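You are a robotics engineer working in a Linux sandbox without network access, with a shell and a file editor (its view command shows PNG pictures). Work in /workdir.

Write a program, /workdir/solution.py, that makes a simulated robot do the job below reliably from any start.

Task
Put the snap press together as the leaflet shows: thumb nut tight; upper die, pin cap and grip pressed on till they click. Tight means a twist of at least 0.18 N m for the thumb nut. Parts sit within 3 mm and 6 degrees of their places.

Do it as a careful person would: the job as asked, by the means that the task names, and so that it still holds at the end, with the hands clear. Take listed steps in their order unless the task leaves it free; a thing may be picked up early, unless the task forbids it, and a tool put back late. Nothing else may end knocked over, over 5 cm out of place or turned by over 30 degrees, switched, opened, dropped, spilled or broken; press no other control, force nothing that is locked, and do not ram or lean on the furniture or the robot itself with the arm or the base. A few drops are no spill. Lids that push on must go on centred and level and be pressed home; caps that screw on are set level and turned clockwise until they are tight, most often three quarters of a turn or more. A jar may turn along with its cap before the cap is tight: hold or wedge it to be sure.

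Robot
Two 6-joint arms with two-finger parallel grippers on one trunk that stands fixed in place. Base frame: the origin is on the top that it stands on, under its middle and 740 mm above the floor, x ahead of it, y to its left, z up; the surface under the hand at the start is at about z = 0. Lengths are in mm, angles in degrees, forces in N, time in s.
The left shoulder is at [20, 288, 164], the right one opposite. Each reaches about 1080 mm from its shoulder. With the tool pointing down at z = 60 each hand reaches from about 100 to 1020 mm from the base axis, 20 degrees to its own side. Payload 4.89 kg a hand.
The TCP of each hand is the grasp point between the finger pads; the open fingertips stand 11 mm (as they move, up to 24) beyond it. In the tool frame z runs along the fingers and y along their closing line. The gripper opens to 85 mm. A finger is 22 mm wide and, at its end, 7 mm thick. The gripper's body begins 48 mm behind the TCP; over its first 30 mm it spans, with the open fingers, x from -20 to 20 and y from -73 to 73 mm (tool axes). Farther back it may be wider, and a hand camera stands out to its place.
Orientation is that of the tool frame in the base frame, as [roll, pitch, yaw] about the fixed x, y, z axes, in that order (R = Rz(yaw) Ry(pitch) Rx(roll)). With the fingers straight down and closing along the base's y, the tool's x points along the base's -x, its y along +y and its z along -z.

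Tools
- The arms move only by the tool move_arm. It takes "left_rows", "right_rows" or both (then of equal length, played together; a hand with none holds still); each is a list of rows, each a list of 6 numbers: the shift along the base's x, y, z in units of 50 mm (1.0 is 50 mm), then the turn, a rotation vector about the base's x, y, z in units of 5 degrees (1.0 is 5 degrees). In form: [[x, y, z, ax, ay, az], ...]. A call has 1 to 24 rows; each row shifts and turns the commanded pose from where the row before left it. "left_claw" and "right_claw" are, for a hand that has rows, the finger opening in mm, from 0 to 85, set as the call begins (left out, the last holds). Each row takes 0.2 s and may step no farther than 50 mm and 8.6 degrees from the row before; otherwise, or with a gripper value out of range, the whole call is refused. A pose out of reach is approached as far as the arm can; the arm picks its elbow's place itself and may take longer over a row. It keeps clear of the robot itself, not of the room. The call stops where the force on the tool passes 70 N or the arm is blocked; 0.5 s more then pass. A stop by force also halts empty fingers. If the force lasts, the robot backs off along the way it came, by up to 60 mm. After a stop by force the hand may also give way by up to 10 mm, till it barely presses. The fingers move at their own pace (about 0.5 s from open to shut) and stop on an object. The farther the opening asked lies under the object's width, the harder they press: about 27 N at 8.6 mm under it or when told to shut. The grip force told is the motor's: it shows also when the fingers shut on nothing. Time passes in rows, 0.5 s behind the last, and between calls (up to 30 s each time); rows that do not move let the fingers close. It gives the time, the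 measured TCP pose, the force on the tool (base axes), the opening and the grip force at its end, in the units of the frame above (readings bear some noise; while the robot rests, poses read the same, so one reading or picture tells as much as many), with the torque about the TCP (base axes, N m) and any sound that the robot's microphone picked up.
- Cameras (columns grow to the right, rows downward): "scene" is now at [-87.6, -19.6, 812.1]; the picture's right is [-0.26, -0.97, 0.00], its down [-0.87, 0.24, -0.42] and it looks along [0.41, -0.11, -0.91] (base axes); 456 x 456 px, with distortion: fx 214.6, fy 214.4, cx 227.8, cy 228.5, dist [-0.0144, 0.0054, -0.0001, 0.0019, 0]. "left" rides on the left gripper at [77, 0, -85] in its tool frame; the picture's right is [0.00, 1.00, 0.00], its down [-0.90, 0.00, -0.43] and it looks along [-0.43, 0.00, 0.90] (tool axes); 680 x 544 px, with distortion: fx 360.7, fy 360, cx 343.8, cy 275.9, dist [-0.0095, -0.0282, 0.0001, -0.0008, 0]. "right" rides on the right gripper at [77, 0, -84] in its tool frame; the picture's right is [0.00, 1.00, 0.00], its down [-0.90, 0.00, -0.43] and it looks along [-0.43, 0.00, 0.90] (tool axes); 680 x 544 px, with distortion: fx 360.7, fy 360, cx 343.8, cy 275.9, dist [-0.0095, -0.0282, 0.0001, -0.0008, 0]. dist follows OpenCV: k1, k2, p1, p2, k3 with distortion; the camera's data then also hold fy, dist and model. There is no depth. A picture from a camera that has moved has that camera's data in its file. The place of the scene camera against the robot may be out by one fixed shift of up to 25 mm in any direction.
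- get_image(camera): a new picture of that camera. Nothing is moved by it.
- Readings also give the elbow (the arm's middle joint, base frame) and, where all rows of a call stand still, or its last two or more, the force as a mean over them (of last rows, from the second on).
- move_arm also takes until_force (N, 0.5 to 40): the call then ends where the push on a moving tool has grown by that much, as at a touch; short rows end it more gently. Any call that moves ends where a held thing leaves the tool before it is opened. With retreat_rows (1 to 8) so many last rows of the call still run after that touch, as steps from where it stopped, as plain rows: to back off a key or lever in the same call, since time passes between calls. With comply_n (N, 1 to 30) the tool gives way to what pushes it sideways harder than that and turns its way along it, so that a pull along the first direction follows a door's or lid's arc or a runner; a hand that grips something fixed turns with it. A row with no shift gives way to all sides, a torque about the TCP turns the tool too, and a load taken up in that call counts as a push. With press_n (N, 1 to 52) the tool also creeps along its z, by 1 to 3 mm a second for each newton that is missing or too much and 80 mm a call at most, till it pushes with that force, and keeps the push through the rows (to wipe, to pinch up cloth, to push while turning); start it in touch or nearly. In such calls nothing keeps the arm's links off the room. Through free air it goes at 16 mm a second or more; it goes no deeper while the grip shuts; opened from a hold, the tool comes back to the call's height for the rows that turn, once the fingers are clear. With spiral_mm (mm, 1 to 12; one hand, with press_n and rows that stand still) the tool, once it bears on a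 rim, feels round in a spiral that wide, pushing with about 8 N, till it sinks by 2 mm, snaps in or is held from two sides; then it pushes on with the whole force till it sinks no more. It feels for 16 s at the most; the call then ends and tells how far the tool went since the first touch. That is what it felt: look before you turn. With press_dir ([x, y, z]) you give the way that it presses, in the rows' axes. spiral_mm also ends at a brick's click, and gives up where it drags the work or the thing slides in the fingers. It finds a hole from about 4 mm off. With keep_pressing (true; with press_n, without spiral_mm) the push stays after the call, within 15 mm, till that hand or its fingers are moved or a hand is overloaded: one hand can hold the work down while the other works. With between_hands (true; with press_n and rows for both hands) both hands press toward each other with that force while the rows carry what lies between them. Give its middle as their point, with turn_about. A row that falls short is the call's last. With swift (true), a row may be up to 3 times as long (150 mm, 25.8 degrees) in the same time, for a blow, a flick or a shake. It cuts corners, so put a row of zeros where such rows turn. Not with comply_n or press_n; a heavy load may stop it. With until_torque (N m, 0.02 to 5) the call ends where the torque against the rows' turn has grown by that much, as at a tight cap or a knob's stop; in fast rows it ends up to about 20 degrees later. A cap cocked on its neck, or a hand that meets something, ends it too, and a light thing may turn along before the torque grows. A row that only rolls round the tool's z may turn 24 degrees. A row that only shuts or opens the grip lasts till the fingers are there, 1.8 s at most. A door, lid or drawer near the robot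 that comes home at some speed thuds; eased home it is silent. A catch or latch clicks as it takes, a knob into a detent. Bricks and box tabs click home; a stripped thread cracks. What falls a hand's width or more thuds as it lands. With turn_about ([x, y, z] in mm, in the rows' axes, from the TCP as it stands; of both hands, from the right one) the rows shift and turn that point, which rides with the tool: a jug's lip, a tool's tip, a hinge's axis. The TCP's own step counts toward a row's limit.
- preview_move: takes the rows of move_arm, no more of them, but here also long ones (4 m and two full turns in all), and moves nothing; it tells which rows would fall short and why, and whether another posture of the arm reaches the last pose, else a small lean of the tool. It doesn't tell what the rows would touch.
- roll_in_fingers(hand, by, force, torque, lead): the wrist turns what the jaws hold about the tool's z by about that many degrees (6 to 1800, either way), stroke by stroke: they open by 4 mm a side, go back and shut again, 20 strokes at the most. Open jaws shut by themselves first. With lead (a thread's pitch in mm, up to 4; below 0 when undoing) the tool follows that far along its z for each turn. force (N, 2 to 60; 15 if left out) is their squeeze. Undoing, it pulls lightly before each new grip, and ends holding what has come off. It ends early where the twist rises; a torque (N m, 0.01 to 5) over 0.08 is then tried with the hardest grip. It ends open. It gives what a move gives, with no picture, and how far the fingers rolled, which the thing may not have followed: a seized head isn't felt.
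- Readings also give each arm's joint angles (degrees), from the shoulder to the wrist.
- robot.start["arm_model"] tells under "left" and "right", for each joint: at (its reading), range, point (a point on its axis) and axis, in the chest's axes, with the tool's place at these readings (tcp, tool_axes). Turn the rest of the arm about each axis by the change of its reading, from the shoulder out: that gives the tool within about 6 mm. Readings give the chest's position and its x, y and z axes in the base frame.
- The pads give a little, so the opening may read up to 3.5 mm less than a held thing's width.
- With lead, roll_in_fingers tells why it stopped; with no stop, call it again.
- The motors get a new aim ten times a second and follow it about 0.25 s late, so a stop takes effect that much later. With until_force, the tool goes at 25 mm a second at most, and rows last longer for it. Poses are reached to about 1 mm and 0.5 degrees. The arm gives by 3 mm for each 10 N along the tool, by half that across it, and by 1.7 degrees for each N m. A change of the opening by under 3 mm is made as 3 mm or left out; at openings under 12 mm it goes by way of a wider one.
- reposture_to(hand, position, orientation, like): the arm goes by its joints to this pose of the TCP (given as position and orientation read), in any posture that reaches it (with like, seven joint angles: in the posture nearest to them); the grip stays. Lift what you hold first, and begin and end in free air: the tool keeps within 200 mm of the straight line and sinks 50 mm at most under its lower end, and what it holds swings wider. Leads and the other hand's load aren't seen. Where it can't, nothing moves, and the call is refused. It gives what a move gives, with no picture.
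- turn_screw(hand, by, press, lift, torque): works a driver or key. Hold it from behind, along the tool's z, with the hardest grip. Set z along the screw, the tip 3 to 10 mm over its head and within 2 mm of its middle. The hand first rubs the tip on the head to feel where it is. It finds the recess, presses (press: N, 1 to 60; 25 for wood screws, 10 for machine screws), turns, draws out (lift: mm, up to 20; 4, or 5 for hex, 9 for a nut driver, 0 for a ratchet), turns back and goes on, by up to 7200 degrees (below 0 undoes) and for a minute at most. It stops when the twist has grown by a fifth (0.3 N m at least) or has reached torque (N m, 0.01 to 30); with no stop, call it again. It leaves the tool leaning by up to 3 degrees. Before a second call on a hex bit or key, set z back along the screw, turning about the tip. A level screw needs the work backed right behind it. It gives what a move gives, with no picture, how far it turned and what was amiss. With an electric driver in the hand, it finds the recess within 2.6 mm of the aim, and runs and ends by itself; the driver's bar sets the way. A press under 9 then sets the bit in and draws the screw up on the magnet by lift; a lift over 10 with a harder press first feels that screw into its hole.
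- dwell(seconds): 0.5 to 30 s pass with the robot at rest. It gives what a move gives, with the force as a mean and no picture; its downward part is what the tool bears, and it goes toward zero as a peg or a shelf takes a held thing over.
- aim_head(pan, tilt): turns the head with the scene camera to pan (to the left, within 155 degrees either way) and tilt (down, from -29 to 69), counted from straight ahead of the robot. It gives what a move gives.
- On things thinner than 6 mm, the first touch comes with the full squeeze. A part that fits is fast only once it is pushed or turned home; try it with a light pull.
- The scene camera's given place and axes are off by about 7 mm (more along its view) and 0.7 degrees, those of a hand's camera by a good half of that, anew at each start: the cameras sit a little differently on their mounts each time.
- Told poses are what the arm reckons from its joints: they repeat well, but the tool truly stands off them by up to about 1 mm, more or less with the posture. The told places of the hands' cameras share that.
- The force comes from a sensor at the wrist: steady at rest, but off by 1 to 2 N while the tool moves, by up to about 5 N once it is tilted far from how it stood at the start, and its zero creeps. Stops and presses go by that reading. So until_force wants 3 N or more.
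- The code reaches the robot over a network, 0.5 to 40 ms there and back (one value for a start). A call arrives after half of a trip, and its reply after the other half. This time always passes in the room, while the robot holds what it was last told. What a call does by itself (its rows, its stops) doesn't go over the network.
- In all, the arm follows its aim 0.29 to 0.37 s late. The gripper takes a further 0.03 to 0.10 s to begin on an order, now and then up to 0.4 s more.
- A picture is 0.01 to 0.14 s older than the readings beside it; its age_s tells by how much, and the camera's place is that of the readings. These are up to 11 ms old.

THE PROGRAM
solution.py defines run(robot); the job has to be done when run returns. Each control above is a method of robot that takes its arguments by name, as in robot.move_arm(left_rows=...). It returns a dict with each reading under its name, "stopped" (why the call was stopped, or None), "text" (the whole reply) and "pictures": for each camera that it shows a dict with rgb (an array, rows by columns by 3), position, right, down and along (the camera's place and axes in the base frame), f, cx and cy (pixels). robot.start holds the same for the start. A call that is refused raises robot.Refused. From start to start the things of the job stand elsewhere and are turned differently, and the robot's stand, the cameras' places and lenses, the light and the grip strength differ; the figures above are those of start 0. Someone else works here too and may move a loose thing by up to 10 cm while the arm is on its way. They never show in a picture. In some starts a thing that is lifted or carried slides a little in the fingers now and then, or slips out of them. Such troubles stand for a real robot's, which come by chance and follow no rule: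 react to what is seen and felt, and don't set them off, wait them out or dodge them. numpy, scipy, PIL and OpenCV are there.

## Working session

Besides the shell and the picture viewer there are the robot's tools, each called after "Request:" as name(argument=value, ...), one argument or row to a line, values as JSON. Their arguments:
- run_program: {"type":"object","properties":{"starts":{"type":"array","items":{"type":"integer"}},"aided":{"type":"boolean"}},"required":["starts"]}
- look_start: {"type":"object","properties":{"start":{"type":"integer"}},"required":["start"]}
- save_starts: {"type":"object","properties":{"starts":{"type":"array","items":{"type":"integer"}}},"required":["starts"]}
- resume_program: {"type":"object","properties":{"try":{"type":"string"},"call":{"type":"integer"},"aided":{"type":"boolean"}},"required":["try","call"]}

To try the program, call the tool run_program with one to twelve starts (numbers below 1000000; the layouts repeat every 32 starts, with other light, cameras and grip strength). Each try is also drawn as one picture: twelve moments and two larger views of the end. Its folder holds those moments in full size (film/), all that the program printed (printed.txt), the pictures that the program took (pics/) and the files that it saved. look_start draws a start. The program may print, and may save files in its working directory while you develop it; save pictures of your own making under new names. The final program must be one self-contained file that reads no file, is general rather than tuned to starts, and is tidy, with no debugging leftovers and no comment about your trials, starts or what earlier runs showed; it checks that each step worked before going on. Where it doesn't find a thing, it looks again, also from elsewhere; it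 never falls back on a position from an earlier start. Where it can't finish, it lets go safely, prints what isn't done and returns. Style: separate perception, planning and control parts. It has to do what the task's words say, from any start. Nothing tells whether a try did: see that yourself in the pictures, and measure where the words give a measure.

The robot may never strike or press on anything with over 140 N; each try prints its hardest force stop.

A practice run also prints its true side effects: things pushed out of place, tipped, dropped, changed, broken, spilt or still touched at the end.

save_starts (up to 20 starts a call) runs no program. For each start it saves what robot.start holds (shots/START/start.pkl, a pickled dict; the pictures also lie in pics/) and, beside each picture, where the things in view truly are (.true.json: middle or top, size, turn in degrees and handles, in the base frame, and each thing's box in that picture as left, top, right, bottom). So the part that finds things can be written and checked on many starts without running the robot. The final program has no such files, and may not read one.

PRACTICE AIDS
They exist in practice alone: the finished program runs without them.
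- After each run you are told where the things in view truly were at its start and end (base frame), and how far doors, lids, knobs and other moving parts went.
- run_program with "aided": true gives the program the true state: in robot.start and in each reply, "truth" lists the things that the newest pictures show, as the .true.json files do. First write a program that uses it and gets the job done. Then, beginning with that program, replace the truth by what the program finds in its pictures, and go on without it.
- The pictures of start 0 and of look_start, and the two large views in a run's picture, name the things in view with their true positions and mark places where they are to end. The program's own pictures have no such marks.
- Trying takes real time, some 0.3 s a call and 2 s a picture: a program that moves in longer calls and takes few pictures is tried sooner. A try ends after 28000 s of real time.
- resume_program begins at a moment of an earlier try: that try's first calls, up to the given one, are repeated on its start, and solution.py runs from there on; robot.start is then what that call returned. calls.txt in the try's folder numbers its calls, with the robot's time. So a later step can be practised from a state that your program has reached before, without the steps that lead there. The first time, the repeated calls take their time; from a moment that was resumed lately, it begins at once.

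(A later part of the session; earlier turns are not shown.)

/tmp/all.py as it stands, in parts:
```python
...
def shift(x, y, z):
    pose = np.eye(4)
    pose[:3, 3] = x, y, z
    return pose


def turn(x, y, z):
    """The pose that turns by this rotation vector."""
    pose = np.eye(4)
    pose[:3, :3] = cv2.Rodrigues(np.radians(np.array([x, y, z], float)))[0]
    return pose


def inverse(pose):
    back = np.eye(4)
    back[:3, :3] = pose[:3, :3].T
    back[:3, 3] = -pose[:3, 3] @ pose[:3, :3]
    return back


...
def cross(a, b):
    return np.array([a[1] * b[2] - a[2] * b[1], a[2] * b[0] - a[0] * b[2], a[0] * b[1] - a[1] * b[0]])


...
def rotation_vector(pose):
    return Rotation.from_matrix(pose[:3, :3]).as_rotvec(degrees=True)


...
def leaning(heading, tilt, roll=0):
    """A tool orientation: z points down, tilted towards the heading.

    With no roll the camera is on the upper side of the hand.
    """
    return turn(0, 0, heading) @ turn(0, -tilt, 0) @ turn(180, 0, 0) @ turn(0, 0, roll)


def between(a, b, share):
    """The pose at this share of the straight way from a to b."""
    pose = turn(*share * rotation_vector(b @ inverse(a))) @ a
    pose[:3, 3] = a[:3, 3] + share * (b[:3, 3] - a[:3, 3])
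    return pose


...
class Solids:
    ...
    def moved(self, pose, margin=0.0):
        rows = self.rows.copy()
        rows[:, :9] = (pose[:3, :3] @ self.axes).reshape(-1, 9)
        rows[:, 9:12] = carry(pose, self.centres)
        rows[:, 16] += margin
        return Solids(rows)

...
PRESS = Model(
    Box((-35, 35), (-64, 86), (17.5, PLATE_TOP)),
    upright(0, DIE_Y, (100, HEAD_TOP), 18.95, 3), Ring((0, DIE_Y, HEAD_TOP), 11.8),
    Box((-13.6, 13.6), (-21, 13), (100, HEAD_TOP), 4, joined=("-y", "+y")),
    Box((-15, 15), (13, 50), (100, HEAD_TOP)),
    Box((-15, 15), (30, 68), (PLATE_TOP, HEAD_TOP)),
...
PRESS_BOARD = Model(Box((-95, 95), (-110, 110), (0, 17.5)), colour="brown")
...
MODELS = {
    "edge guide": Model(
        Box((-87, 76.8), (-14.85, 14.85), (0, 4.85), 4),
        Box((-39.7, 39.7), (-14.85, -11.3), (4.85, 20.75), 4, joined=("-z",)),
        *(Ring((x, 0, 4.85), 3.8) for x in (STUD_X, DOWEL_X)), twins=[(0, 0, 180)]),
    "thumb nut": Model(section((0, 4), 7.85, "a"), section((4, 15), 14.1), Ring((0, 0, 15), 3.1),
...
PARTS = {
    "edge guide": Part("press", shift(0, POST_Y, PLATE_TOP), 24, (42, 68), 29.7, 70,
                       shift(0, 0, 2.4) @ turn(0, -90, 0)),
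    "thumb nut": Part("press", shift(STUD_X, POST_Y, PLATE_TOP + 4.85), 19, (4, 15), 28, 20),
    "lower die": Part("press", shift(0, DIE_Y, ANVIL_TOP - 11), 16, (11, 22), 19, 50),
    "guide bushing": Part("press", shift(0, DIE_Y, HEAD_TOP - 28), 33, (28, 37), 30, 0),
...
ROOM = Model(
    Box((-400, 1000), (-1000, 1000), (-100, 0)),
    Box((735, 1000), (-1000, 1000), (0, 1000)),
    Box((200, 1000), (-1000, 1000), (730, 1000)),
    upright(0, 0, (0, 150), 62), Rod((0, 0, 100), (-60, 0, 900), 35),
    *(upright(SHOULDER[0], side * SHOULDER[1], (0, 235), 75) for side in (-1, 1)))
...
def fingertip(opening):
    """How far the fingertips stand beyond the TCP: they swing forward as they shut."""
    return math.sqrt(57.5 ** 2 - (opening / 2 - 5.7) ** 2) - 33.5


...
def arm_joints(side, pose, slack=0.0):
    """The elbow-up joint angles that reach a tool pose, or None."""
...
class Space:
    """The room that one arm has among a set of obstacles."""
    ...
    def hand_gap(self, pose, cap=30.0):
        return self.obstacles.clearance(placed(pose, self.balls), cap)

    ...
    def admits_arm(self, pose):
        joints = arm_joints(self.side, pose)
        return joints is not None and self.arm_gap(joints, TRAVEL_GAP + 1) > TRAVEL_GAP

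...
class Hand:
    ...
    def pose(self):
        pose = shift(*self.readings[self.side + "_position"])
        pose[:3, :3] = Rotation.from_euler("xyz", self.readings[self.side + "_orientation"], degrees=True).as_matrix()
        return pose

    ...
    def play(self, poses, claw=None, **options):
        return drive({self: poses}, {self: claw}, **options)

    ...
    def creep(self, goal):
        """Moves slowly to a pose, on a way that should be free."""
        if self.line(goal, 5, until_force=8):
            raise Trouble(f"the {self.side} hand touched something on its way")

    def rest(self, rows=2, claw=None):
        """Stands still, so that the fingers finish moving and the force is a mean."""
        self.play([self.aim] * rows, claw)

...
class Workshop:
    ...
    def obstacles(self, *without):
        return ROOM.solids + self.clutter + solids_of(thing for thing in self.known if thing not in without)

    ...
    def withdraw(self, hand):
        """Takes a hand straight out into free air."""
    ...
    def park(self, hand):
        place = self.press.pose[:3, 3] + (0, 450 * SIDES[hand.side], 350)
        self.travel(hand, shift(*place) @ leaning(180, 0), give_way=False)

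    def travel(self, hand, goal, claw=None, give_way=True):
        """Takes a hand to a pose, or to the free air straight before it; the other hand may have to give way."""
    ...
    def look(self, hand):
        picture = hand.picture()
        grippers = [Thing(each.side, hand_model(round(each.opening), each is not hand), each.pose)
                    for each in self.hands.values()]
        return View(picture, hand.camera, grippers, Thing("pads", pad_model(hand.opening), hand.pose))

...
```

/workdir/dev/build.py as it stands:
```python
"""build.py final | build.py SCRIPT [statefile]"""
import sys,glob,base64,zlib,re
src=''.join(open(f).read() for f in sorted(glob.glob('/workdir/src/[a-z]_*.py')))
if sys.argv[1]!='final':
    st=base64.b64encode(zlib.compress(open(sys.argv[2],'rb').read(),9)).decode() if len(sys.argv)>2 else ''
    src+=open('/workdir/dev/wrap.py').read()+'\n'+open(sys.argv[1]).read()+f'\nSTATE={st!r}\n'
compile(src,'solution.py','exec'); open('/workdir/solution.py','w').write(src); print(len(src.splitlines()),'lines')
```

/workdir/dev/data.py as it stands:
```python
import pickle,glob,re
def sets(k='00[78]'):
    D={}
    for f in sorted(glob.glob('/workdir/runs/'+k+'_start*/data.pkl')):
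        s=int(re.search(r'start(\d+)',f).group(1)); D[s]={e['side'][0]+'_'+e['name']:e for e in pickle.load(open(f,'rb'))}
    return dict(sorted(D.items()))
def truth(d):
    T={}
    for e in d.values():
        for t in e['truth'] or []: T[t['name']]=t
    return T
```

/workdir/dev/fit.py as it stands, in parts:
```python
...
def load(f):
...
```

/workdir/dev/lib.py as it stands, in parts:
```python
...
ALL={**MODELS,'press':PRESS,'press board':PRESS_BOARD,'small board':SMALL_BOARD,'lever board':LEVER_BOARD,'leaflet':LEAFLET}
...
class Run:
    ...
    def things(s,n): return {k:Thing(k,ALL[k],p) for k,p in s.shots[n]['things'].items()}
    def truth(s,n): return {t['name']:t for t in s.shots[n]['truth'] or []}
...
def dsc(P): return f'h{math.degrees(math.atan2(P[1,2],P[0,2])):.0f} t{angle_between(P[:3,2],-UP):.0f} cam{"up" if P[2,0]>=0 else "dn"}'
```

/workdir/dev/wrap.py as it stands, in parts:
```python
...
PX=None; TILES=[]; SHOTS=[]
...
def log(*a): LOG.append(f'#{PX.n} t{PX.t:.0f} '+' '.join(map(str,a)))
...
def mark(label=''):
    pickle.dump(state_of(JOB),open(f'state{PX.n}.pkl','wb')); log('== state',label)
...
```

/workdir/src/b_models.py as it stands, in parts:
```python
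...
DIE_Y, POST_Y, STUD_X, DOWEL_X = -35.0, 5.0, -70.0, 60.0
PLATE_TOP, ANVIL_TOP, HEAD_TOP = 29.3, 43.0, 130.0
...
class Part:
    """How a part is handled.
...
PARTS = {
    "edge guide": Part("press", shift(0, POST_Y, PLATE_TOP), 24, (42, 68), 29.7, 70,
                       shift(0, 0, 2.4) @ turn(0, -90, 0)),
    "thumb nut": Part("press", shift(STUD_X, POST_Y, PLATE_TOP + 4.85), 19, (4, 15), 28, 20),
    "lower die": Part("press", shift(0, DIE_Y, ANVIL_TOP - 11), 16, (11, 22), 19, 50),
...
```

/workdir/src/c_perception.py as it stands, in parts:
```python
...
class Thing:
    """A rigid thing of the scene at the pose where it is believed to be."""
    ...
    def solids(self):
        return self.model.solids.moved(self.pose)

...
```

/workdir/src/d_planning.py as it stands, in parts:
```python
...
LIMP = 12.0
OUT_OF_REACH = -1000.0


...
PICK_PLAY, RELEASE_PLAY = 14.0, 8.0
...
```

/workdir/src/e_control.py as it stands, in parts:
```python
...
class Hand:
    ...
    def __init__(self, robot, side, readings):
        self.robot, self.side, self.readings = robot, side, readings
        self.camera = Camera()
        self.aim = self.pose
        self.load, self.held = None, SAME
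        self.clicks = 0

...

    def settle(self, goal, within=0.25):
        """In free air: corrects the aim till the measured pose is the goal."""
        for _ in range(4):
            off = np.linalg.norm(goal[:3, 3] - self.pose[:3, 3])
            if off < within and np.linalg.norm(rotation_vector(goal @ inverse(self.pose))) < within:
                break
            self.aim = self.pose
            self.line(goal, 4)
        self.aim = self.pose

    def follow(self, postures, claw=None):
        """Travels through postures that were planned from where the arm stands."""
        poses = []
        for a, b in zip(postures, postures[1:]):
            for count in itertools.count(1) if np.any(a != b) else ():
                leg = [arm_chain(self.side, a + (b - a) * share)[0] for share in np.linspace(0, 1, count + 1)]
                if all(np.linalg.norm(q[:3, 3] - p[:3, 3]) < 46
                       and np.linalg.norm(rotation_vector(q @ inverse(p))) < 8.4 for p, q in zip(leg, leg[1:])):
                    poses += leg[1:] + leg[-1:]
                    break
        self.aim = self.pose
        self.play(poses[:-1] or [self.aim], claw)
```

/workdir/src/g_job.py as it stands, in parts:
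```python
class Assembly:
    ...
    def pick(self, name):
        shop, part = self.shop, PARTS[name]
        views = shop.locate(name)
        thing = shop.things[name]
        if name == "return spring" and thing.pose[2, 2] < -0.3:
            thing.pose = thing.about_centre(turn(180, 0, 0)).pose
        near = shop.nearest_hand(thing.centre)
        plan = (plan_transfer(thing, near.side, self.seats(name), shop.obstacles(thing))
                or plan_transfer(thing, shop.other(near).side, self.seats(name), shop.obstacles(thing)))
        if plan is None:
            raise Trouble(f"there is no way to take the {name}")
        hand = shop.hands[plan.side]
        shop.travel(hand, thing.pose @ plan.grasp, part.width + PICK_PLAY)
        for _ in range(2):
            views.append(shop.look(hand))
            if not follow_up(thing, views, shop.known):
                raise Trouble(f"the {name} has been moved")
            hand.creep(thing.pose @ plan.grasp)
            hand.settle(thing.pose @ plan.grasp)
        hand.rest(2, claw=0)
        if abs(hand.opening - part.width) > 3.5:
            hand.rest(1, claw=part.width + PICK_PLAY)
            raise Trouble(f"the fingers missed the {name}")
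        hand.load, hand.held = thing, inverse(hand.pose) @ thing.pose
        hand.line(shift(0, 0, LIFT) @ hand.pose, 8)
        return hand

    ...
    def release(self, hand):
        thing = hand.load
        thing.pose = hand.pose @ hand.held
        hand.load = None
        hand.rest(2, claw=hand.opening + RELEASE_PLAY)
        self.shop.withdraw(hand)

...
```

```bash
cd /workdir && cat > /tmp/t20.py <<'E'
exec(open('/workdir/dev/lib.py').read())
st=pickle.load(open('runs/013_start5/state141.pkl','rb'))
T={n:Thing(n,ALL[n],p) for n,p in st['things'].items()}
for y0 in(-120,30):
  press=Thing('press',PRESS,shift(330,y0,0))
  ob=ROOM.solids+press.solids+PRESS_BOARD.solids.moved(press.pose)+MODELS['edge guide'].solids.moved(press.pose@PARTS['edge guide'].seat)
  seat=press.pose@PARTS['thumb nut'].seat
  for side in('left','right'):
    for op in (28,36):
      sp=Space(side,ob,op); row=[]
      for a in range(-180,180,15):
        P=seat@shift(0,0,5)@leaning(a,0)@shift(0,0,-fingertip(28))
        j=arm_joints(side,P)
        row.append(f"{a}:{sp.hand_gap(P):.0f}{'' if sp.admits_arm(P) else 'x'}")
      print(y0,side,op,' '.join(row))
E
OMP_NUM_THREADS=1 python3 /tmp/t20.py
cat > dev/s/s4.py <<'E'
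def script(job,shop):
    h=shop.hands['right']
    shop.park(h)
    def rep(l): log(l,'off',h.pose[:3,3]-h.aim[:3,3],rotation_vector(h.pose@inverse(h.aim)))
    rep('parked')
    for k in range(3): h.rest(1); rep('rest')
    for d in [(20,0,0),(0,0,0),(0,0,0),(-20,0,0),(0,0,0),(0,20,0),(0,0,0),(0,0,-20),(0,0,0),(0,0,20),(0,0,0)]+[(.3,0,0)]*4+[(-.3,0,0)]*5+[(0,.3,0)]*3+[(0,-.3,0)]*4+[(0,0,.3)]*3+[(0,0,-.3)]*4+[(1,0,0),(-1,0,0),(0,1,0),(0,-1,0),(0,0,1),(0,0,-1)]:
        h.play([shift(*d)@h.aim]); rep(d)
    for d in [(0,0,5),(0,0,0),(0,0,-5),(5,0,0),(-5,0,0),(0,5,0),(0,-5,0),(0,0,0),(0,.3,0),(0,.3,0),(0,-.3,0)]:
        h.play([h.aim@turn(*d)]); rep(('turn',d))
    PX.verbose=2; h.rest(1)
E
python3 dev/build.py dev/s/s4.py runs/013_start5/state141.pkl
```

```text
-120 left 28 -180:-7 -165:-5 -150:-6 -135:-6 -120:-8 -105:-11 -90:-11 -75:-13 -60:-12x -45:-4 -30:5 -15:5 0:-8 15:-16 30:-17 45:-7 60:-8 75:-11 90:-11 105:-13 120:-12 135:-4 150:5 165:-0
-120 left 36 -180:-7 -165:-5 -150:-6 -135:-6 -120:-8 -105:-12 -90:-13 -75:-14 -60:-13x -45:-5 -30:6 -15:5 0:-8 15:-16 30:-17 45:-7 60:-8 75:-12 90:-13 105:-14 120:-13 135:-5 150:6 165:-0
-120 right 28 -180:-7 -165:-5 -150:-6 -135:-6 -120:-8 -105:-11 -90:-11 -75:-13 -60:-12 -45:-4 -30:5 -15:5 0:-8 15:-16 30:-17x 45:-7x 60:-8 75:-11 90:-11 105:-13 120:-12 135:-4 150:5 165:-0
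-120 right 36 -180:-7 -165:-5 -150:-6 -135:-6 -120:-8 -105:-12 -90:-13 -75:-14 -60:-13 -45:-5 -30:6 -15:5 0:-8 15:-16 30:-17x 45:-7x 60:-8 75:-12 90:-13 105:-14 120:-13 135:-5 150:6 165:-0
30 left 28 -180:-7 -165:-5 -150:-6 -135:-6 -120:-8 -105:-11 -90:-11 -75:-13 -60:-12 -45:-4x -30:5 -15:5 0:-8 15:-16 30:-17 45:-7 60:-8 75:-11 90:-11 105:-13 120:-12 135:-4 150:5 165:-0
30 left 36 -180:-7 -165:-5 -150:-6 -135:-6 -120:-8 -105:-12 -90:-13 -75:-14 -60:-13 -45:-5x -30:6 -15:5 0:-8 15:-16 30:-17 45:-7 60:-8 75:-12 90:-13 105:-14 120:-13 135:-5 150:6 165:-0
30 right 28 -180:-7 -165:-5 -150:-6 -135:-6 -120:-8 -105:-11 -90:-11 -75:-13 -60:-12 -45:-4 -30:5 -15:5 0:-8 15:-16 30:-17 45:-7x 60:-8x 75:-11 90:-11 105:-13 120:-12 135:-4 150:5 165:-0
30 right 36 -180:-7 -165:-5 -150:-6 -135:-6 -120:-8 -105:-12 -90:-13 -75:-14 -60:-13 -45:-5 -30:6 -15:5 0:-8 15:-16 30:-17 45:-7x 60:-8x 75:-12 90:-13 105:-14 120:-13 135:-5 150:6 165:-0
1870 lines
```

Request:
resume_program(
  try="013_start5",
  call=141,
  aided=true,
)

```text
start 5: the program ran to its end; ended at 298 s after 57 calls; force stops 0; side effects: sp nut is still touched; picture: runs/016_start5/film.png
truly, at the start (base frame, mm): lower die middle [388.0, 224.0, 31.0], turned 93.0 degrees; edge guide middle [357.0, -256.0, 29.0], turned 2.0 degrees; guide bushing middle [257.0, 258.0, 27.0], turned 147.0 degrees; return spring middle [301.0, 205.0, 21.0], turned 13.0 degrees; ram middle [383.0, 314.0, 53.0], turned 93.0 degrees; press lever middle [431.0, -233.0, 40.0], turned -88.0 degrees; pivot pin middle [275.0, -183.0, 34.0], turned 92.0 degrees; thumb nut middle [216.0, 399.0, 8.0], turned 38.0 degrees; upper die middle [268.0, 218.0, 16.0], turned 93.0 degrees; pin cap middle [313.0, -258.0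, 15.0], turned 156.0 degrees; lever grip middle [316.0, -399.0, 12.0], turned 115.0 degrees; press leaflet middle [585.0, -240.0, 133.0], turned -90.0 degrees; small neck band middle [500.0, 347.0, 2.0], its own corners [[465.0, 268.0, 1.0], [531.0, 267.0, 1.0], [534.0, 268.0, 2.0], [468.0, 268.0, 3.0]], 56% lying open; lever board middle [357.0, -251.0, 15.0], turned -88.0 degrees; press frame middle [330.0, 30.0, 98.0], turned -90.0 degrees; small parts board middle [325.0, 266.0, 15.0], turned -87.0 degrees
truly, at the end (base frame, mm): lower die middle [388.0, 224.0, 31.0], turned 93.0 degrees; edge guide middle [325.0, 35.0, 41.0], turned -90.0 degrees; guide bushing middle [257.0, 258.0, 27.0], turned 147.0 degrees; return spring middle [301.0, 205.0, 21.0], turned 13.0 degrees; ram middle [383.0, 314.0, 53.0], turned 93.0 degrees; press lever middle [432.0, -231.0, 40.0], turned -88.0 degrees; pivot pin middle [275.0, -183.0, 34.0], turned 93.0 degrees; thumb nut middle [260.0, 35.0, 48.0], turned -133.0 degrees; upper die middle [268.0, 218.0, 16.0], turned 93.0 degrees; pin cap middle [315.0, -257.0, 15.0], turned 157.0 degrees; lever grip middle [316.0, -399.0, 12.0], turned 115.0 degrees; press frame middle [330.0, 30.0, 98.0], turned -90.0 degrees; small parts board middle [325.0, 266.0, 15.0], turned -87.0 degrees; lever board middle [358.0, -249.0, 15.0], turned -87.0 degrees; orange shorts middle [275.0, -495.0, 42.0], its own corners (two of the hem, then the upper outer ends) [[227.0, -467.0, 1.0], [261.0, -551.0, 1.0], [313.0, -519.0, 4.0], [312.0, -470.0, 1.0]], the middle of its top edge [349.0, -475.0, 2.0], 19% lying open; press leaflet middle [585.0, -240.0, 133.0], turned -90.0 degrees
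```

```bash
cd /workdir && cat runs/016*/log.txt | cut -c1-700
```

```text
#143 t251 parked off [-0.3 -0.3  0.3] [ 0.3 -0.  -0.1]
#144 t252 rest off [-0.2 -0.2  0.3] [ 0.2  0.1 -0. ]
#145 t252 rest off [-0.2 -0.2  0.3] [ 0.2  0.1 -0. ]
#146 t253 rest off [-0.2 -0.2  0.2] [ 0.2  0.1 -0. ]
#147 t254 (20, 0, 0) off [-0.  -0.1  0.3] [ 0.2  0.1 -0. ]
#148 t255 (0, 0, 0) off [-0.2 -0.   0.2] [ 0.2  0.1 -0. ]
#149 t256 (0, 0, 0) off [-0.2 -0.   0.3] [ 0.2  0.1 -0. ]
#150 t257 (-20, 0, 0) off [ 0.1  0.2 -0. ] [ 0.2  0.  -0. ]
#151 t258 (0, 0, 0) off [0.2 0.1 0.1] [ 0.2  0.1 -0. ]
#152 t258 (0, 20, 0) off [-0.  -0.   0.1] [ 0.1  0.1 -0. ]
#153 t259 (0, 0, 0) off [-0.1 -0.1  0.1] [ 0.2  0.1 -0. ]
#154 t260 (0, 0, -20) off [-0.1 -0.2  0.1] [ 0.2  0.1 -0. ]
#155 t261 (0, 0, 0) off [-0.1 -0.2  0.3] [ 0.2  0.1 -0. ]
#156 t262 (0, 0, 20) off [-0.2 -0.3 -0.1] [0.2 0.  0. ]
#157 t263 (0, 0, 0) off [-0.2 -0.3 -0. ] [ 0.2  0.1 -0. ]
#158 t264 (0.3, 0, 0) off [-0.5 -0.3 -0. ] [ 0.2  0.1 -0. ]
#159 t264 (0.3, 0, 0) off [ 0.2 -0.1  0.2] [ 0.2  0.1 -0. ]
#160 t265 (0.3, 0, 0) off [-0.1 -0.1  0.1] [ 0.2  0.1 -0. ]
#161 t266 (0.3, 0, 0) off [-0.4 -0.1  0.1] [ 0.2  0.1 -0. ]
#162 t267 (-0.3, 0, 0) off [-0.1 -0.1  0.1] [ 0.2  0.1 -0. ]
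#163 t268 (-0.3, 0, 0) off [ 0.2 -0.1  0.1] [ 0.2  0.1 -0. ]
#164 t269 (-0.3, 0, 0) off [-0.4 -0.1 -0.1] [ 0.2  0.1 -0. ]
#165 t270 (-0.3, 0, 0) off [-0.1 -0.  -0.1] [ 0.2  0.1 -0. ]
#166 t270 (-0.3, 0, 0) off [ 0.2 -0.  -0.1] [ 0.2  0.1 -0. ]
#167 t271 (0, 0.3, 0) off [ 0.2 -0.3 -0.1] [ 0.2  0.1 -0. ]
#168 t272 (0, 0.3, 0) off [-0.   0.5  0.1] [ 0.2  0.1 -0. ]
#169 t273 (0, 0.3, 0) off [-0.   0.2  0.1] [ 0.2  0.1 -0. ]
#170 t274 (0, -0.3, 0) off [-0.   0.5  0.1] [ 0.2  0.1 -0. ]
#171 t275 (0, -0.3, 0) off [ 0.3 -0.6 -0. ] [ 0.2  0.1 -0. ]
#172 t276 (0, -0.3, 0) off [ 0.2 -0.2 -0. ] [ 0.2  0.1 -0. ]
#173 t276 (0, -0.3, 0) off [ 0.3  0.1 -0. ] [ 0.2  0.1 -0. ]
#174 t277 (0, 0, 0.3) off [ 0.3  0.1 -0.3] [ 0.2  0.1 -0. ]
#175 t278 (0, 0, 0.3) off [-0.   0.2  0.3] [ 0.2  0.1 -0. ]
#176 t279 (0, 0, 0.3) off [-0.   0.2 -0. ] [ 0.2  0.1 -0. ]
#177 t280 (0, 0, -0.3) off [0.1 0.2 0.3] [ 0.2  0.1 -0. ]
#178 t281 (0, 0, -0.3) off [0.1 0.2 0.6] [ 0.2  0.1 -0. ]
#179 t282 (0, 0, -0.3) off [ 0.2  0.2 -0.2] [ 0.2  0.1 -0. ]
#180 t282 (0, 0, -0.3) off [0.1 0.2 0.1] [ 0.2  0.1 -0. ]
#181 t283 (1, 0, 0) off [-0.   0.2  0.3] [ 0.2  0.1 -0. ]
#182 t284 (-1, 0, 0) off [0.1 0.3 0.4] [ 0.2  0.1 -0. ]
#183 t285 (0, 1, 0) off [-0.1  0.4 -0. ] [ 0.2  0.1 -0. ]
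#184 t286 (0, -1, 0) off [-0.2  0.1 -0. ] [ 0.2  0.1 -0. ]
#185 t287 (0, 0, 1) off [-0.2  0.4  0.1] [ 0.2  0.1 -0. ]
#186 t288 (0, 0, -1) off [-0.   0.2 -0.1] [ 0.2  0.1 -0. ]
#187 t288 ('turn', (0, 0, 5)) off [-0.   0.3 -0.1] [ 0.2  -0.02  0.2 ]
#188 t289 ('turn', (0, 0, 0)) off [-0.   0.3 -0.1] [ 0.2  -0.02  0.2 ]
#189 t290 ('turn', (0, 0, -5)) off [-0.   0.3 -0.1] [ 0.2  0.1 -0.1]
#190 t291 ('turn', (5, 0, 0)) off [ 0.1 -0.2 -0.1] [ 0.1 -0.  -0.1]
#191 t292 ('turn', (-5, 0, 0)) off [ 0.1 -0.1 -0.2] [-0.1  0.  -0.1]
#192 t293 ('turn', (0, 5, 0)) off [-0.3 -0.2 -0.2] [-0.  -0.2 -0.1]
#193 t294 ('turn', (0, -5, 0)) off [-0.4 -0.2 -0. ] [ 0.1  0.1 -0.1]
#194 t294 ('turn', (0, 0, 0)) off [-0.4 -0.2 -0. ] [ 0.1  0.1 -0.1]
#195 t295 ('turn', (0, 0.3, 0)) off [-0.4 -0.2 -0. ] [ 0.1 -0.2 -0.1]
#196 t296 ('turn', (0, 0.3, 0)) off [-0.4 -0.2 -0.1] [ 0.1 -0.  -0.1]
#197 t297 ('turn', (0, -0.3, 0)) off [-0.3 -0.2 -0.1] [ 0.1  0.3 -0.1]
#198 t298    [move_arm] {} r:p[ 330.  -400.3  349.6] F[ 0.3 -1.   0.7] T[0.17 0.02 0.  ] o85.2 g0.1 stop= 
#198 t298 t: 297.8
left_position: [254.7, 38.9, 68.1]
left_orientation: [-179.4, -29.4, -41.2]
left_contact_force: [1.6, 3.6, 3.2]
left_mean force: [1.68, 3.63, 3.21]
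left_wrist_torque: [0.27, -0.12, 0.0]
left_opening: 28.1
left_grip_force: 44.3
left_joint angles: [46.6, 5.8, 0.0, 149.7, 184.7, 93.2, -175.3]
left_elbow: [84.1, 384.1, 587.2]
right_position: [330.0, -400.3, 349.6]
right_orientation: [179.9, -0.6, 179.9]
right_contact_force: [0.3, -1.0, 0.7]
right_mean force: [0.39, -0.75, 0.62]
right_wrist_torque: [0.17, 0.02, 0.0]
right_opening: 85.2
right_grip_force: 0.1
right_joint angles: [-25.3, -35.3, 0.0, 113.2, 77.4, 90.2, -25.2]
right_elbow: [-158.8, -309.0, 510.8]
right joints allow a turn about the tool's z of: [200.0, -150.0]
chest position: [0.1, -0.1, 164.1]
chest axes: [[1.0, 0.0, 0.0], [0.0, 1.0, 0.0], [0.0, 0.0, 1.0]]
#198 t298 end
```

```bash
cd /workdir && python3 - <<'E'
import re
p='src/e_control.py'; s=open(p).read()
a=s.index('    def settle(self'); b=s.index('    def follow(self')
s=s[:a]+'''    def strays(self, by):
        """Whether the measured pose is off the aim by more than so many mm or degrees."""
        error = inverse(self.aim) @ self.pose
        return max(np.linalg.norm(error[:3, 3]), np.linalg.norm(rotation_vector(error))) > by

    def settle(self, goal):
        """In free air: brings the measured pose to a goal.

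        The arm doesn't follow very small steps, so it comes anew from a little way off.
        """
        for _ in range(3):
            if np.allclose(self.aim, goal) and not self.strays(0.5):
                break
            if self.strays(0.5):
                self.aim = between(self.aim, self.pose, 1 if self.strays(1.2) else 0.6)
            self.play([between(self.aim, goal, 0.5) @ shift(0, 0, -1.5), goal @ shift(0, 0, -1.5), goal, goal])

    def grip(self):
        """Shuts the fingers and waits till they have stopped."""
        self.rest(1, claw=0)
        for _ in range(3):
            if self.readings[self.side + "_grip_force"] > 15:
                break
            self.rest(2)

'''+s[b:]
s=s.replace('''        self.aim = self.pose
        self.play(poses[:-1] or [self.aim], claw)''','''        if self.strays(1.2):
            self.aim = self.pose
        self.play(poses[:-1] or [self.aim], claw)''')
open(p,'w').write(s)

p='src/d_planning.py'; s=open(p).read()
s=s.replace("OUT_OF_REACH = -1000.0\n","")
s+='''

STROKE_STEP = 6


def plan_stroke(side, seat, obstacles):
    """The tool poses of the longest clockwise stroke that a hand can make with the thumb nut."""
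    width = PARTS["thumb nut"].width
    space = Space(side, obstacles, width + RELEASE_PLAY)
    best = []
    for slant, roll in itertools.product((25, 35), (0, 180)):
        hold = shift(0, 0, 9 + slant / 8) @ leaning(0, slant, roll) @ shift(0, 0, 5 - fingertip(width))
        poses = [seat @ turn(0, 0, -angle) @ hold for angle in range(-120, 121, STROKE_STEP)]
        for free, stroke in itertools.groupby(poses, lambda pose: space.hand_gap(pose, 3) > 2
                                              and space.admits_arm(pose)):
            best = max(best, list(stroke)[1:-1] if free else [], key=len)
    return best
'''
open(p,'w').write(s)

p='src/b_models.py'; s=open(p).read()
s=s.replace('''Part("press", shift(0, POST_Y, PLATE_TOP), 24''','''Part("press", shift(0, POST_Y, 30), 24''').replace('shift(STUD_X, POST_Y, PLATE_TOP + 4.85), 19','shift(STUD_X, POST_Y, 35), 19')
open(p,'w').write(s)

p='src/g_job.py'; s=open(p).read()
s=s.replace("hand.rest(2, claw=0)","hand.grip()")
open(p,'w').write(s)
E
cat > /tmp/t20.py <<'E'
exec(open('/workdir/dev/lib.py').read())
for y0 in(-120,30):
  press=Thing('press',PRESS,shift(330,y0,0))
  ob=ROOM.solids+press.solids+PRESS_BOARD.solids.moved(press.pose)+MODELS['edge guide'].solids.moved(press.pose@PARTS['edge guide'].seat)
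  seat=press.pose@PARTS['thumb nut'].seat
  for side in('left','right'):
    t=time.time(); S=plan_stroke(side,seat,ob); print(y0,side,len(S),S and (dsc(S[0]),dsc(S[-1])),time.time()-t)
E
OMP_NUM_THREADS=1 python3 /tmp/t20.py
```

```text
-120 left 16 ('h36 t25 camdn', 'h-54 t25 camdn') 0.10869526863098145
-120 right 14 ('h24 t25 camdn', 'h-54 t25 camdn') 0.1120293140411377
30 left 20 ('h54 t35 camdn', 'h-60 t35 camdn') 0.1201784610748291
30 right 16 ('h36 t25 camup', 'h-54 t25 camup') 0.1174936294555664
```

```bash
cd /workdir && cat > dev/s/s5.py <<'E'
def script(job,shop):
    h=shop.hands['left']; nut=h.load
    h.aim=h.pose
    job.release(h)
    shop.park(shop.hands['right'])
    seat=shop.press.pose@PARTS['thumb nut'].seat
    S=plan_stroke('left',seat,shop.obstacles(nut))
    nut.pose=seat@shift(0,0,3); 
    shop.travel(h,S[0],36); h.creep(S[0])
    PX.verbose=1
    for k in range(16):
        h.grip()
        t=h.play(S[1:],press_n=4,press_dir=[0,0,-1],until_torque=0.25)
        log('dz',h.pose[2,3]-S[0][2,3],dsc(h.pose))
        if t: break
        h.rest(1,claw=36)
        h.play(S[-2::-1])
        if k%3==2: shop.look(h); log(PX.truth.get('thumb nut'))
    mark('turned')
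    h.rest(3); h.rest(1,claw=36); shop.look(h); log(PX.truth['thumb nut'])
E
python3 dev/build.py dev/s/s5.py runs/013_start5/state141.pkl
```

```text
1911 lines
```

Request:
resume_program(
  try="013_start5",
  call=141,
  aided=true,
)

```text
start 5: the program ran to its end; ended at 460 s after 85 calls; force stops 0; side effects: none; picture: runs/017_start5/film.png
truly, at the start (base frame, mm): lower die middle [388.0, 224.0, 31.0], turned 93.0 degrees; edge guide middle [357.0, -256.0, 29.0], turned 2.0 degrees; guide bushing middle [257.0, 258.0, 27.0], turned 147.0 degrees; return spring middle [301.0, 205.0, 21.0], turned 13.0 degrees; ram middle [383.0, 314.0, 53.0], turned 93.0 degrees; press lever middle [431.0, -233.0, 40.0], turned -88.0 degrees; pivot pin middle [275.0, -183.0, 34.0], turned 92.0 degrees; thumb nut middle [216.0, 399.0, 8.0], turned 38.0 degrees; upper die middle [268.0, 218.0, 16.0], turned 93.0 degrees; pin cap middle [313.0, -258.0, 15.0], turned 156.0 degrees; lever grip middle [316.0, -399.0, 12.0], turned 115.0 degrees; press leaflet middle [585.0, -240.0, 133.0], turned -90.0 degrees; small neck band middle [500.0, 347.0, 2.0], its own corners [[465.0, 268.0, 1.0], [531.0, 267.0, 1.0], [534.0, 268.0, 2.0], [468.0, 268.0, 3.0]], 56% lying open; lever board middle [357.0, -251.0, 15.0], turned -88.0 degrees; press frame middle [330.0, 30.0, 98.0], turned -90.0 degrees; small parts board middle [325.0, 266.0, 15.0], turned -87.0 degrees
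truly, at the end (base frame, mm): lower die middle [388.0, 224.0, 31.0], turned 93.0 degrees; edge guide middle [327.0, 35.0, 41.0], turned -89.0 degrees; guide bushing middle [257.0, 258.0, 27.0], turned 147.0 degrees; ram middle [383.0, 314.0, 53.0], turned 93.0 degrees; press lever middle [432.0, -231.0, 40.0], turned -88.0 degrees; pivot pin middle [275.0, -183.0, 34.0], turned 93.0 degrees; thumb nut middle [261.0, 34.0, 43.0], turned -132.0 degrees; upper die middle [268.0, 218.0, 16.0], turned 93.0 degrees; pin cap middle [315.0, -257.0, 15.0], turned 157.0 degrees; lever grip middle [316.0, -399.0, 12.0], turned 115.0 degrees; press frame middle [331.0, 29.0, 98.0], turned -90.0 degrees; small parts board middle [325.0, 266.0, 15.0], turned -87.0 degrees; lever board middle [358.0, -249.0, 15.0], turned -87.0 degrees; orange shorts middle [275.0, -495.0, 42.0], its own corners (two of the hem, then the upper outer ends) [[227.0, -467.0, 1.0], [261.0, -551.0, 1.0], [313.0, -519.0, 4.0], [312.0, -470.0, 1.0]], the middle of its top edge [349.0, -475.0, 2.0], 19% lying open; press leaflet middle [585.0, -240.0, 133.0], turned -90.0 degrees; small neck band middle [500.0, 347.0, 2.0], its own corners [[465.0, 268.0, 1.0], [531.0, 267.0, 1.0], [534.0, 268.0, 2.0], [468.0, 268.0, 3.0]], 56% lying open
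```

```bash
cd /workdir && cat runs/017*/log.txt | grep -v "claw': 36\|{} l" | cut -c1-260
```

```text
#149 t267    [move_arm] {'left_claw': 0.0} l:p[254.3  27.2  63.6] F[-3.   4.8  0.8] T[-0.16  0.02  0.01] o27.6 g43.7 stop= 
#150 t272    [move_arm] {'press_n': 4, 'press_dir': [0, 0, -1], 'until_torque': 0.25} l:p[255.1  42.9  63.3] F[-4.9 -4.5  4.6] T[ 0.08  0.04 -0.02] o27.1 g43.7 stop= 
#150 t272 dz -0.14559814257633263 h-60 t35 camdn
#153 t279    [move_arm] {'left_claw': 0.0} l:p[255.   28.4  62.4] F[-2.3  4.  -0.2] T[-0.13 -0.04 -0.08] o27.6 g43.6 stop= 
#154 t283    [move_arm] {'press_n': 4, 'press_dir': [0, 0, -1], 'until_torque': 0.25} l:p[255.6  42.1  62.1] F[ -4.2 -15.    4.4] T[ 0.09  0.22 -0.06] o27.6 g44.3 stop= 
#154 t283 dz -1.3455981425763284 h-60 t35 camdn
#157 t290    [move_arm] {'left_claw': 0.0} l:p[255.5  29.3  62.6] F[ 1.3  1.6 -0.6] T[-0.24 -0.12 -0.14] o28.1 g43.3 stop= 
#158 t295    [move_arm] {'press_n': 4, 'press_dir': [0, 0, -1], 'until_torque': 0.25} l:p[255.2  44.5  62.3] F[-4.4 -9.5  7.2] T[-0.01  0.35 -0.04] o28.1 g44.0 stop= 
#158 t295 dz -1.1455981425763326 h-59 t35 camdn
#162 t302 {'name': 'thumb nut', 'centre': [259.0, 38.0, 47.0], 'size': [28.0, 27.0, 15.0], 'yaw': -115.0, 'tilt': 0, 'foot_top_z': [40.0, 55.0]}
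#163 t303    [move_arm] {'left_claw': 0.0} l:p[253.9  30.7  62.4] F[-5.1  6.4  0.2] T[ 0.    0.04 -0.01] o27.6 g43.6 stop= 
#164 t308    [move_arm] {'press_n': 4, 'press_dir': [0, 0, -1], 'until_torque': 0.25} l:p[254.5  45.7  61.9] F[-6.7 -9.2  4.3] T[ 0.12  0.09 -0.03] o27.1 g43.8 stop= 
#164 t308 dz -1.5455981425763312 h-60 t35 camdn
#167 t315    [move_arm] {'left_claw': 0.0} l:p[253.4  29.6  61.8] F[-8.1  7.5  0.3] T[-0.03  0.11  0.02] o26.4 g44.0 stop= 
#168 t319    [move_arm] {'press_n': 4, 'press_dir': [0, 0, -1], 'until_torque': 0.25} l:p[253.8  46.2  61.6] F[-9.8 -1.2  6.6] T[ 0.5   0.04 -0.06] o26.4 g43.7 stop= 
#168 t319 dz -1.8455981425763284 h-59 t35 camdn
#171 t326    [move_arm] {'left_claw': 0.0} l:p[254.2  28.4  62.4] F[-11.6   9.9  -1. ] T[0.   0.16 0.04] o27.6 g43.5 stop= 
#172 t331    [move_arm] {'press_n': 4, 'press_dir': [0, 0, -1], 'until_torque': 0.25} l:p[255.2  44.   62.5] F[-10.9   3.6   4.7] T[ 0.3   0.1  -0.04] o27.6 g43.1 stop= 
#172 t331 dz -0.9455981425763298 h-60 t35 camdn
#176 t337 {'name': 'thumb nut', 'centre': [260.0, 36.0, 46.0], 'size': [28.0, 27.0, 15.0], 'yaw': -88.0, 'tilt': 0, 'foot_top_z': [39.0, 54.0]}
#177 t338    [move_arm] {'left_claw': 0.0} l:p[254.4  27.6  61.9] F[-8.9  6.8 -1.2] T[-0.01  0.08  0.  ] o26.4 g43.9 stop= 
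#178 t343    [move_arm] {'press_n': 4, 'press_dir': [0, 0, -1], 'until_torque': 0.25} l:p[255.2  44.3  61.7] F[-8.3 -0.9  4.9] T[ 0.25 -0.07 -0.02] o26.4 g43.7 stop= 
#178 t343 dz -1.745598142576327 h-60 t35 camdn
#181 t351    [move_arm] {'left_claw': 0.0} l:p[254.9  27.4  62.6] F[-8.   7.6 -0.3] T[-0.11  0.    0.03] o27.1 g43.8 stop= 
#182 t355    [move_arm] {'press_n': 4, 'press_dir': [0, 0, -1], 'until_torque': 0.25} l:p[255.7  43.5  62.2] F[-10.1   0.1   3.2] T[ 0.33  0.12 -0.07] o26.8 g43.5 stop= 
#182 t355 dz -1.245598142576327 h-60 t35 camdn
#185 t362    [move_arm] {'left_claw': 0.0} l:p[254.8  27.6  62.7] F[-6.4  6.3  0.2] T[-0.07  0.05  0.02] o27.6 g43.3 stop= 
#186 t367    [move_arm] {'press_n': 4, 'press_dir': [0, 0, -1], 'until_torque': 0.25} l:p[255.9  43.7  62.1] F[-6.6 -4.1  4.4] T[ 0.09  0.2  -0.04] o27.1 g43.6 stop= 
#186 t367 dz -1.3455981425763284 h-60 t35 camdn
#190 t374 {'name': 'thumb nut', 'centre': [260.0, 36.0, 46.0], 'size': [28.0, 27.0, 15.0], 'yaw': -66.0, 'tilt': 0, 'foot_top_z': [38.0, 53.0]}
#191 t375    [move_arm] {'left_claw': 0.0} l:p[254.7  27.3  62.1] F[-3.9  5.6 -0.1] T[-0.14  0.05 -0.03] o28.1 g44.0 stop= 
#192 t379    [move_arm] {'press_n': 4, 'press_dir': [0, 0, -1], 'until_torque': 0.25} l:p[255.3  44.2  61.7] F[-6.7 -3.1  4.8] T[ 0.2   0.23 -0.07] o27.6 g43.9 stop= 
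#192 t379 dz -1.745598142576327 h-60 t35 camdn
#195 t386    [move_arm] {'left_claw': 0.0} l:p[255.1  27.8  61.9] F[-2.5  5.3  0. ] T[-0.18 -0.04 -0.03] o28.1 g43.7 stop= 
#196 t391    [move_arm] {'press_n': 4, 'press_dir': [0, 0, -1], 'until_torque': 0.25} l:p[255.8  43.6  61.7] F[-6.8 -3.9  4.1] T[ 0.39 -0.09 -0.07] o28.1 g44.2 stop= 
#196 t391 dz -1.745598142576327 h-60 t35 camdn
#199 t398    [move_arm] {'left_claw': 0.0} l:p[255.3  27.9  62.1] F[-1.3  4.  -0.5] T[-0.16  0.   -0.08] o27.6 g44.0 stop= 
#200 t402    [move_arm] {'press_n': 4, 'press_dir': [0, 0, -1], 'until_torque': 0.25} l:p[255.9  43.7  61.6] F[-4.  -9.   2.6] T[ 0.06 -0.03 -0.03] o27.6 g43.8 stop= 
#200 t402 dz -1.8455981425763284 h-60 t35 camdn
#204 t409 {'name': 'thumb nut', 'centre': [261.0, 36.0, 45.0], 'size': [28.0, 27.0, 15.0], 'yaw': -51.0, 'tilt': 0, 'foot_top_z': [37.0, 52.0]}
#205 t410    [move_arm] {'left_claw': 0.0} l:p[254.9  27.9  62.2] F[-1.6  3.6 -0.4] T[-0.12 -0.02 -0.06] o26.8 g43.7 stop= 
#206 t414    [move_arm] {'press_n': 4, 'press_dir': [0, 0, -1], 'until_torque': 0.25} l:p[255.4  45.   62.1] F[ -0.4 -11.5   0.8] T[ 0.13 -0.3   0.03] o26.8 g43.2 stop= 
#206 t414 dz -1.3455981425763284 h-59 t35 camdn
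#209 t421    [move_arm] {'left_claw': 0.0} l:p[253.8  27.7  61.9] F[-5.6  4.5 -0.3] T[-0.13 -0.04 -0.02] o27.1 g43.7 stop= 
#210 t426    [move_arm] {'press_n': 4, 'press_dir': [0, 0, -1], 'until_torque': 0.25} l:p[254.4  46.4  61.7] F[-6.1  2.1  3.4] T[ 0.41  0.1  -0.03] o26.8 g44.0 stop= 
#210 t426 dz -1.745598142576327 h-60 t35 camdn
#213 t433    [move_arm] {'left_claw': 0.0} l:p[253.2  26.7  62.7] F[-8.9  7.2  0.7] T[-0.07  0.17  0.07] o26.4 g43.8 stop= 
#214 t438    [move_arm] {'press_n': 4, 'press_dir': [0, 0, -1], 'until_torque': 0.25} l:p[254.5  45.6  62.7] F[-8.1 12.1  7.3] T[0.53 0.13 0.03] o26.4 g44.0 stop= 
#214 t438 dz -0.745598142576327 h-59 t35 camdn
#218 t444 {'name': 'thumb nut', 'centre': [261.0, 35.0, 44.0], 'size': [28.0, 27.0, 15.0], 'yaw': -15.0, 'tilt': 0, 'foot_top_z': [36.0, 51.0]}
#219 t446    [move_arm] {'left_claw': 0.0} l:p[254.3  25.8  61.7] F[-9.2  9.   0.2] T[-0.07  0.05  0.01] o26.4 g44.2 stop= 
#220 t450    [move_arm] {'press_n': 4, 'press_dir': [0, 0, -1], 'until_torque': 0.25} l:p[255.7  43.2  61.9] F[-10.3  13.4   8.5] T[ 0.52  0.16 -0.01] o26.4 g43.8 stop= 
#220 t450 dz -1.5455981425763312 h-60 t35 camdn
#222 t457 == state turned
#226 t460 {'name': 'thumb nut', 'centre': [261.0, 34.0, 43.0], 'size': [28.0, 27.0, 15.0], 'yaw': -132.0, 'tilt': 0, 'foot_top_z': [36.0, 51.0]}
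#226 t460 end
```

```bash
cd /workdir && python3 - <<'E'
p='src/d_planning.py'; s=open(p).read()
s=s.replace("STROKE_STEP = 6\n","STROKE_STEP = 7\n").replace("range(-120, 121, STROKE_STEP)","range(-119, 120, STROKE_STEP)").replace("list(stroke)[1:-1] if free","list(stroke) if free").replace("space.hand_gap(pose, 3) > 2","space.hand_gap(pose, 4) > 2.5")
open(p,'w').write(s)
E
cat > dev/s/s5.py <<'E'
def script(job,shop):
    h=shop.hands['left']; nut=shop.things['thumb nut']
    h.aim=h.pose
    seat=shop.press.pose@PARTS['thumb nut'].seat
    S=plan_stroke('left',seat,shop.obstacles(nut)); log(len(S),dsc(S[0]),dsc(S[-1]))
    shop.travel(h,S[0],36); h.creep(S[0]); h.settle(S[0])
    PX.verbose=1; off=np.zeros(3); n=0
    for k in range(9):
        f0=h.force
        h.grip(); f1=h.force-f0
        t=h.play([shift(*off)@p for p in S[1:]],until_torque=0.25)
        if t: h.rest(3)
        f2=h.force; t2=h.torque
        h.rest(1,claw=36); f2=f2-h.force; t2=t2-h.torque
        tw=t2[2]+cross(h.pose[:3,3]-seat[:3,3],f2)[2]/1000
        off+=0.06*(f1+f2)*(1,1,0)
        log('f1',f1,'f2',f2,'off',off,'twist',round(tw,2),dsc(h.pose))
        i=int(np.argmin([np.linalg.norm(rotation_vector(p@inverse(h.pose))) for p in S]))
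        h.play([shift(*off)@p for p in S[i::-1]]+[shift(*off)@S[0]])
        n+=t
        if n==2: break
    h.rest(1,claw=36); shop.withdraw(h); shop.look(h); log(PX.truth['thumb nut'])
    mark('turned')
E
python3 dev/build.py dev/s/s5.py runs/017_start5/state222.pkl
```

```text
1914 lines
```

Request:
resume_program(
  try="017_start5",
  call=222,
  aided=true,
)

```text
start 5: the program ran to its end; ended at 494 s after 16 calls; force stops 0; side effects: sp nut is still touched; picture: runs/018_start5/film.png
truly, at the start (base frame, mm): lower die middle [388.0, 224.0, 31.0], turned 93.0 degrees; edge guide middle [357.0, -256.0, 29.0], turned 2.0 degrees; guide bushing middle [257.0, 258.0, 27.0], turned 147.0 degrees; return spring middle [301.0, 205.0, 21.0], turned 13.0 degrees; ram middle [383.0, 314.0, 53.0], turned 93.0 degrees; press lever middle [431.0, -233.0, 40.0], turned -88.0 degrees; pivot pin middle [275.0, -183.0, 34.0], turned 92.0 degrees; thumb nut middle [216.0, 399.0, 8.0], turned 38.0 degrees; upper die middle [268.0, 218.0, 16.0], turned 93.0 degrees; pin cap middle [313.0, -258.0, 15.0], turned 156.0 degrees; lever grip middle [316.0, -399.0, 12.0], turned 115.0 degrees; press leaflet middle [585.0, -240.0, 133.0], turned -90.0 degrees; small neck band middle [500.0, 347.0, 2.0], its own corners [[465.0, 268.0, 1.0], [531.0, 267.0, 1.0], [534.0, 268.0, 2.0], [468.0, 268.0, 3.0]], 56% lying open; lever board middle [357.0, -251.0, 15.0], turned -88.0 degrees; press frame middle [330.0, 30.0, 98.0], turned -90.0 degrees; small parts board middle [325.0, 266.0, 15.0], turned -87.0 degrees
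truly, at the end (base frame, mm): lower die middle [388.0, 224.0, 31.0], turned 93.0 degrees; edge guide middle [326.0, 35.0, 41.0], turned -90.0 degrees; return spring middle [301.0, 205.0, 21.0], turned 13.0 degrees; ram middle [383.0, 314.0, 53.0], turned 93.0 degrees; press lever middle [432.0, -231.0, 40.0], turned -88.0 degrees; pivot pin middle [275.0, -183.0, 34.0], turned 93.0 degrees; thumb nut middle [261.0, 35.0, 42.0], turned -122.0 degrees; pin cap middle [315.0, -257.0, 15.0], turned 157.0 degrees; lever grip middle [316.0, -399.0, 12.0], turned 115.0 degrees; press frame middle [331.0, 30.0, 98.0], turned -90.0 degrees; small parts board middle [325.0, 266.0, 15.0], turned -87.0 degrees; lever board middle [358.0, -249.0, 15.0], turned -87.0 degrees; orange shorts middle [275.0, -495.0, 42.0], its own corners (two of the hem, then the upper outer ends) [[227.0, -467.0, 1.0], [261.0, -551.0, 1.0], [313.0, -519.0, 4.0], [312.0, -470.0, 1.0]], the middle of its top edge [349.0, -475.0, 2.0], 19% lying open; small neck band middle [500.0, 347.0, 2.0], its own corners [[465.0, 268.0, 1.0], [531.0, 267.0, 1.0], [534.0, 268.0, 2.0], [468.0, 268.0, 3.0]], 56% lying open; press leaflet middle [585.0, -240.0, 133.0], turned -90.0 degrees
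Trouble('the left arm stopped in row 17 (left hand): the torque grew by the amount asked; the commanded pose is now the measured one')
```

```bash
cd /workdir && cat runs/018*/log.txt | cut -c1-200
```

```text
#222 t457 18 h49 t35 camdn h-70 t35 camdn
#229 t467    [move_arm] {'left_claw': 0.0} l:p[254.1  26.4  63.4] F[ 2.3 -0.3 -0.8] T[-0.2  -0.15 -0.15] o26.8 g43.8 stop= 
#230 t472    [move_arm] {'until_torque': 0.25} l:p[257.1  44.1  63.2] F[ 1.5 -8.5  1.7] T[ 0.36 -0.07  0.06] o26.8 g44.2 stop= 
#231 t473    [move_arm] {'left_claw': 36.0} l:p[257.1  44.2  63.1] F[-1.3 -1.2  1.2] T[ 0.33 -0.05  0.03] o35.5 g0.1 stop= 
#231 t473 f1 [ 2.1 -1.9  0.5] f2 [ 2.8 -7.3  0.5] off [ 0.29 -0.55  0.  ] twist 0.03 h-70 t36 camdn
#232 t478    [move_arm] {} l:p[253.8  27.3  62.6] F[ 0.4  2.2 -1.6] T[-0.19 -0.06 -0.12] o35.5 g0.1 stop= 
#233 t479    [move_arm] {'left_claw': 0.0} l:p[254.   27.1  62.8] F[ 1.5  1.2 -1. ] T[-0.19 -0.08 -0.16] o27.6 g44.1 stop= 
#234 t483    [move_arm] {'until_torque': 0.25} l:p[257.1  44.   62.6] F[-0.8 -5.6  1.1] T[ 0.23 -0.03  0.03] o27.6 g43.4 stop= 
#235 t484    [move_arm] {'left_claw': 36.0} l:p[257.1  45.4  62.8] F[-1.2 -1.1  1.2] T[ 0.32 -0.04  0.03] o36.4 g0.0 stop= 
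#235 t484 f1 [ 1.1 -1.   0.6] f2 [ 0.4 -4.5 -0.1] off [ 0.38 -0.88  0.  ] twist 0.01 h-70 t36 camdn
#236 t488    [move_arm] {} l:p[253.8  27.1  63.1] F[ 0.   2.  -1.3] T[-0.19 -0.1  -0.14] o36.4 g0.0 stop= 
#237 t490    [move_arm] {'left_claw': 0.0} l:p[253.7  27.   63.3] F[ 0.   1.5 -0.6] T[-0.18 -0.1  -0.14] o28.1 g43.7 stop= 
#238 t494    [move_arm] {'until_torque': 0.25} l:p[255.8  43.7  63.1] F[-0.4 -0.6  0.8] T[ 0.25 -0.05 -0.29] o27.6 g43.6 stop=stopped in row 17 (left hand): the torque grew by the amount asked; the co
#238 t494 Traceback (most recent call last):
  File "solution.py", line 1886, in run
    try: script(JOB,JOB.shop)
         ~~~~~~^^^^^^^^^^^^^^
  File "solution.py", line 1900, in script
    t=h.play([shift(*off)@p for p in S[1:]],until_torque=0.25)
  File "solution.py", line 1398, in play
    return drive({self: poses}, {self: claw}, **options)
  File "solution.py", line 1347, in drive
    raise Trouble(f"the {leader.side} arm {stop}")
<run_path>.Trouble: the left arm stopped in row 17 (left hand): the torque grew by the amount asked; the commanded pose is now the measured one

#238 t494 end
```

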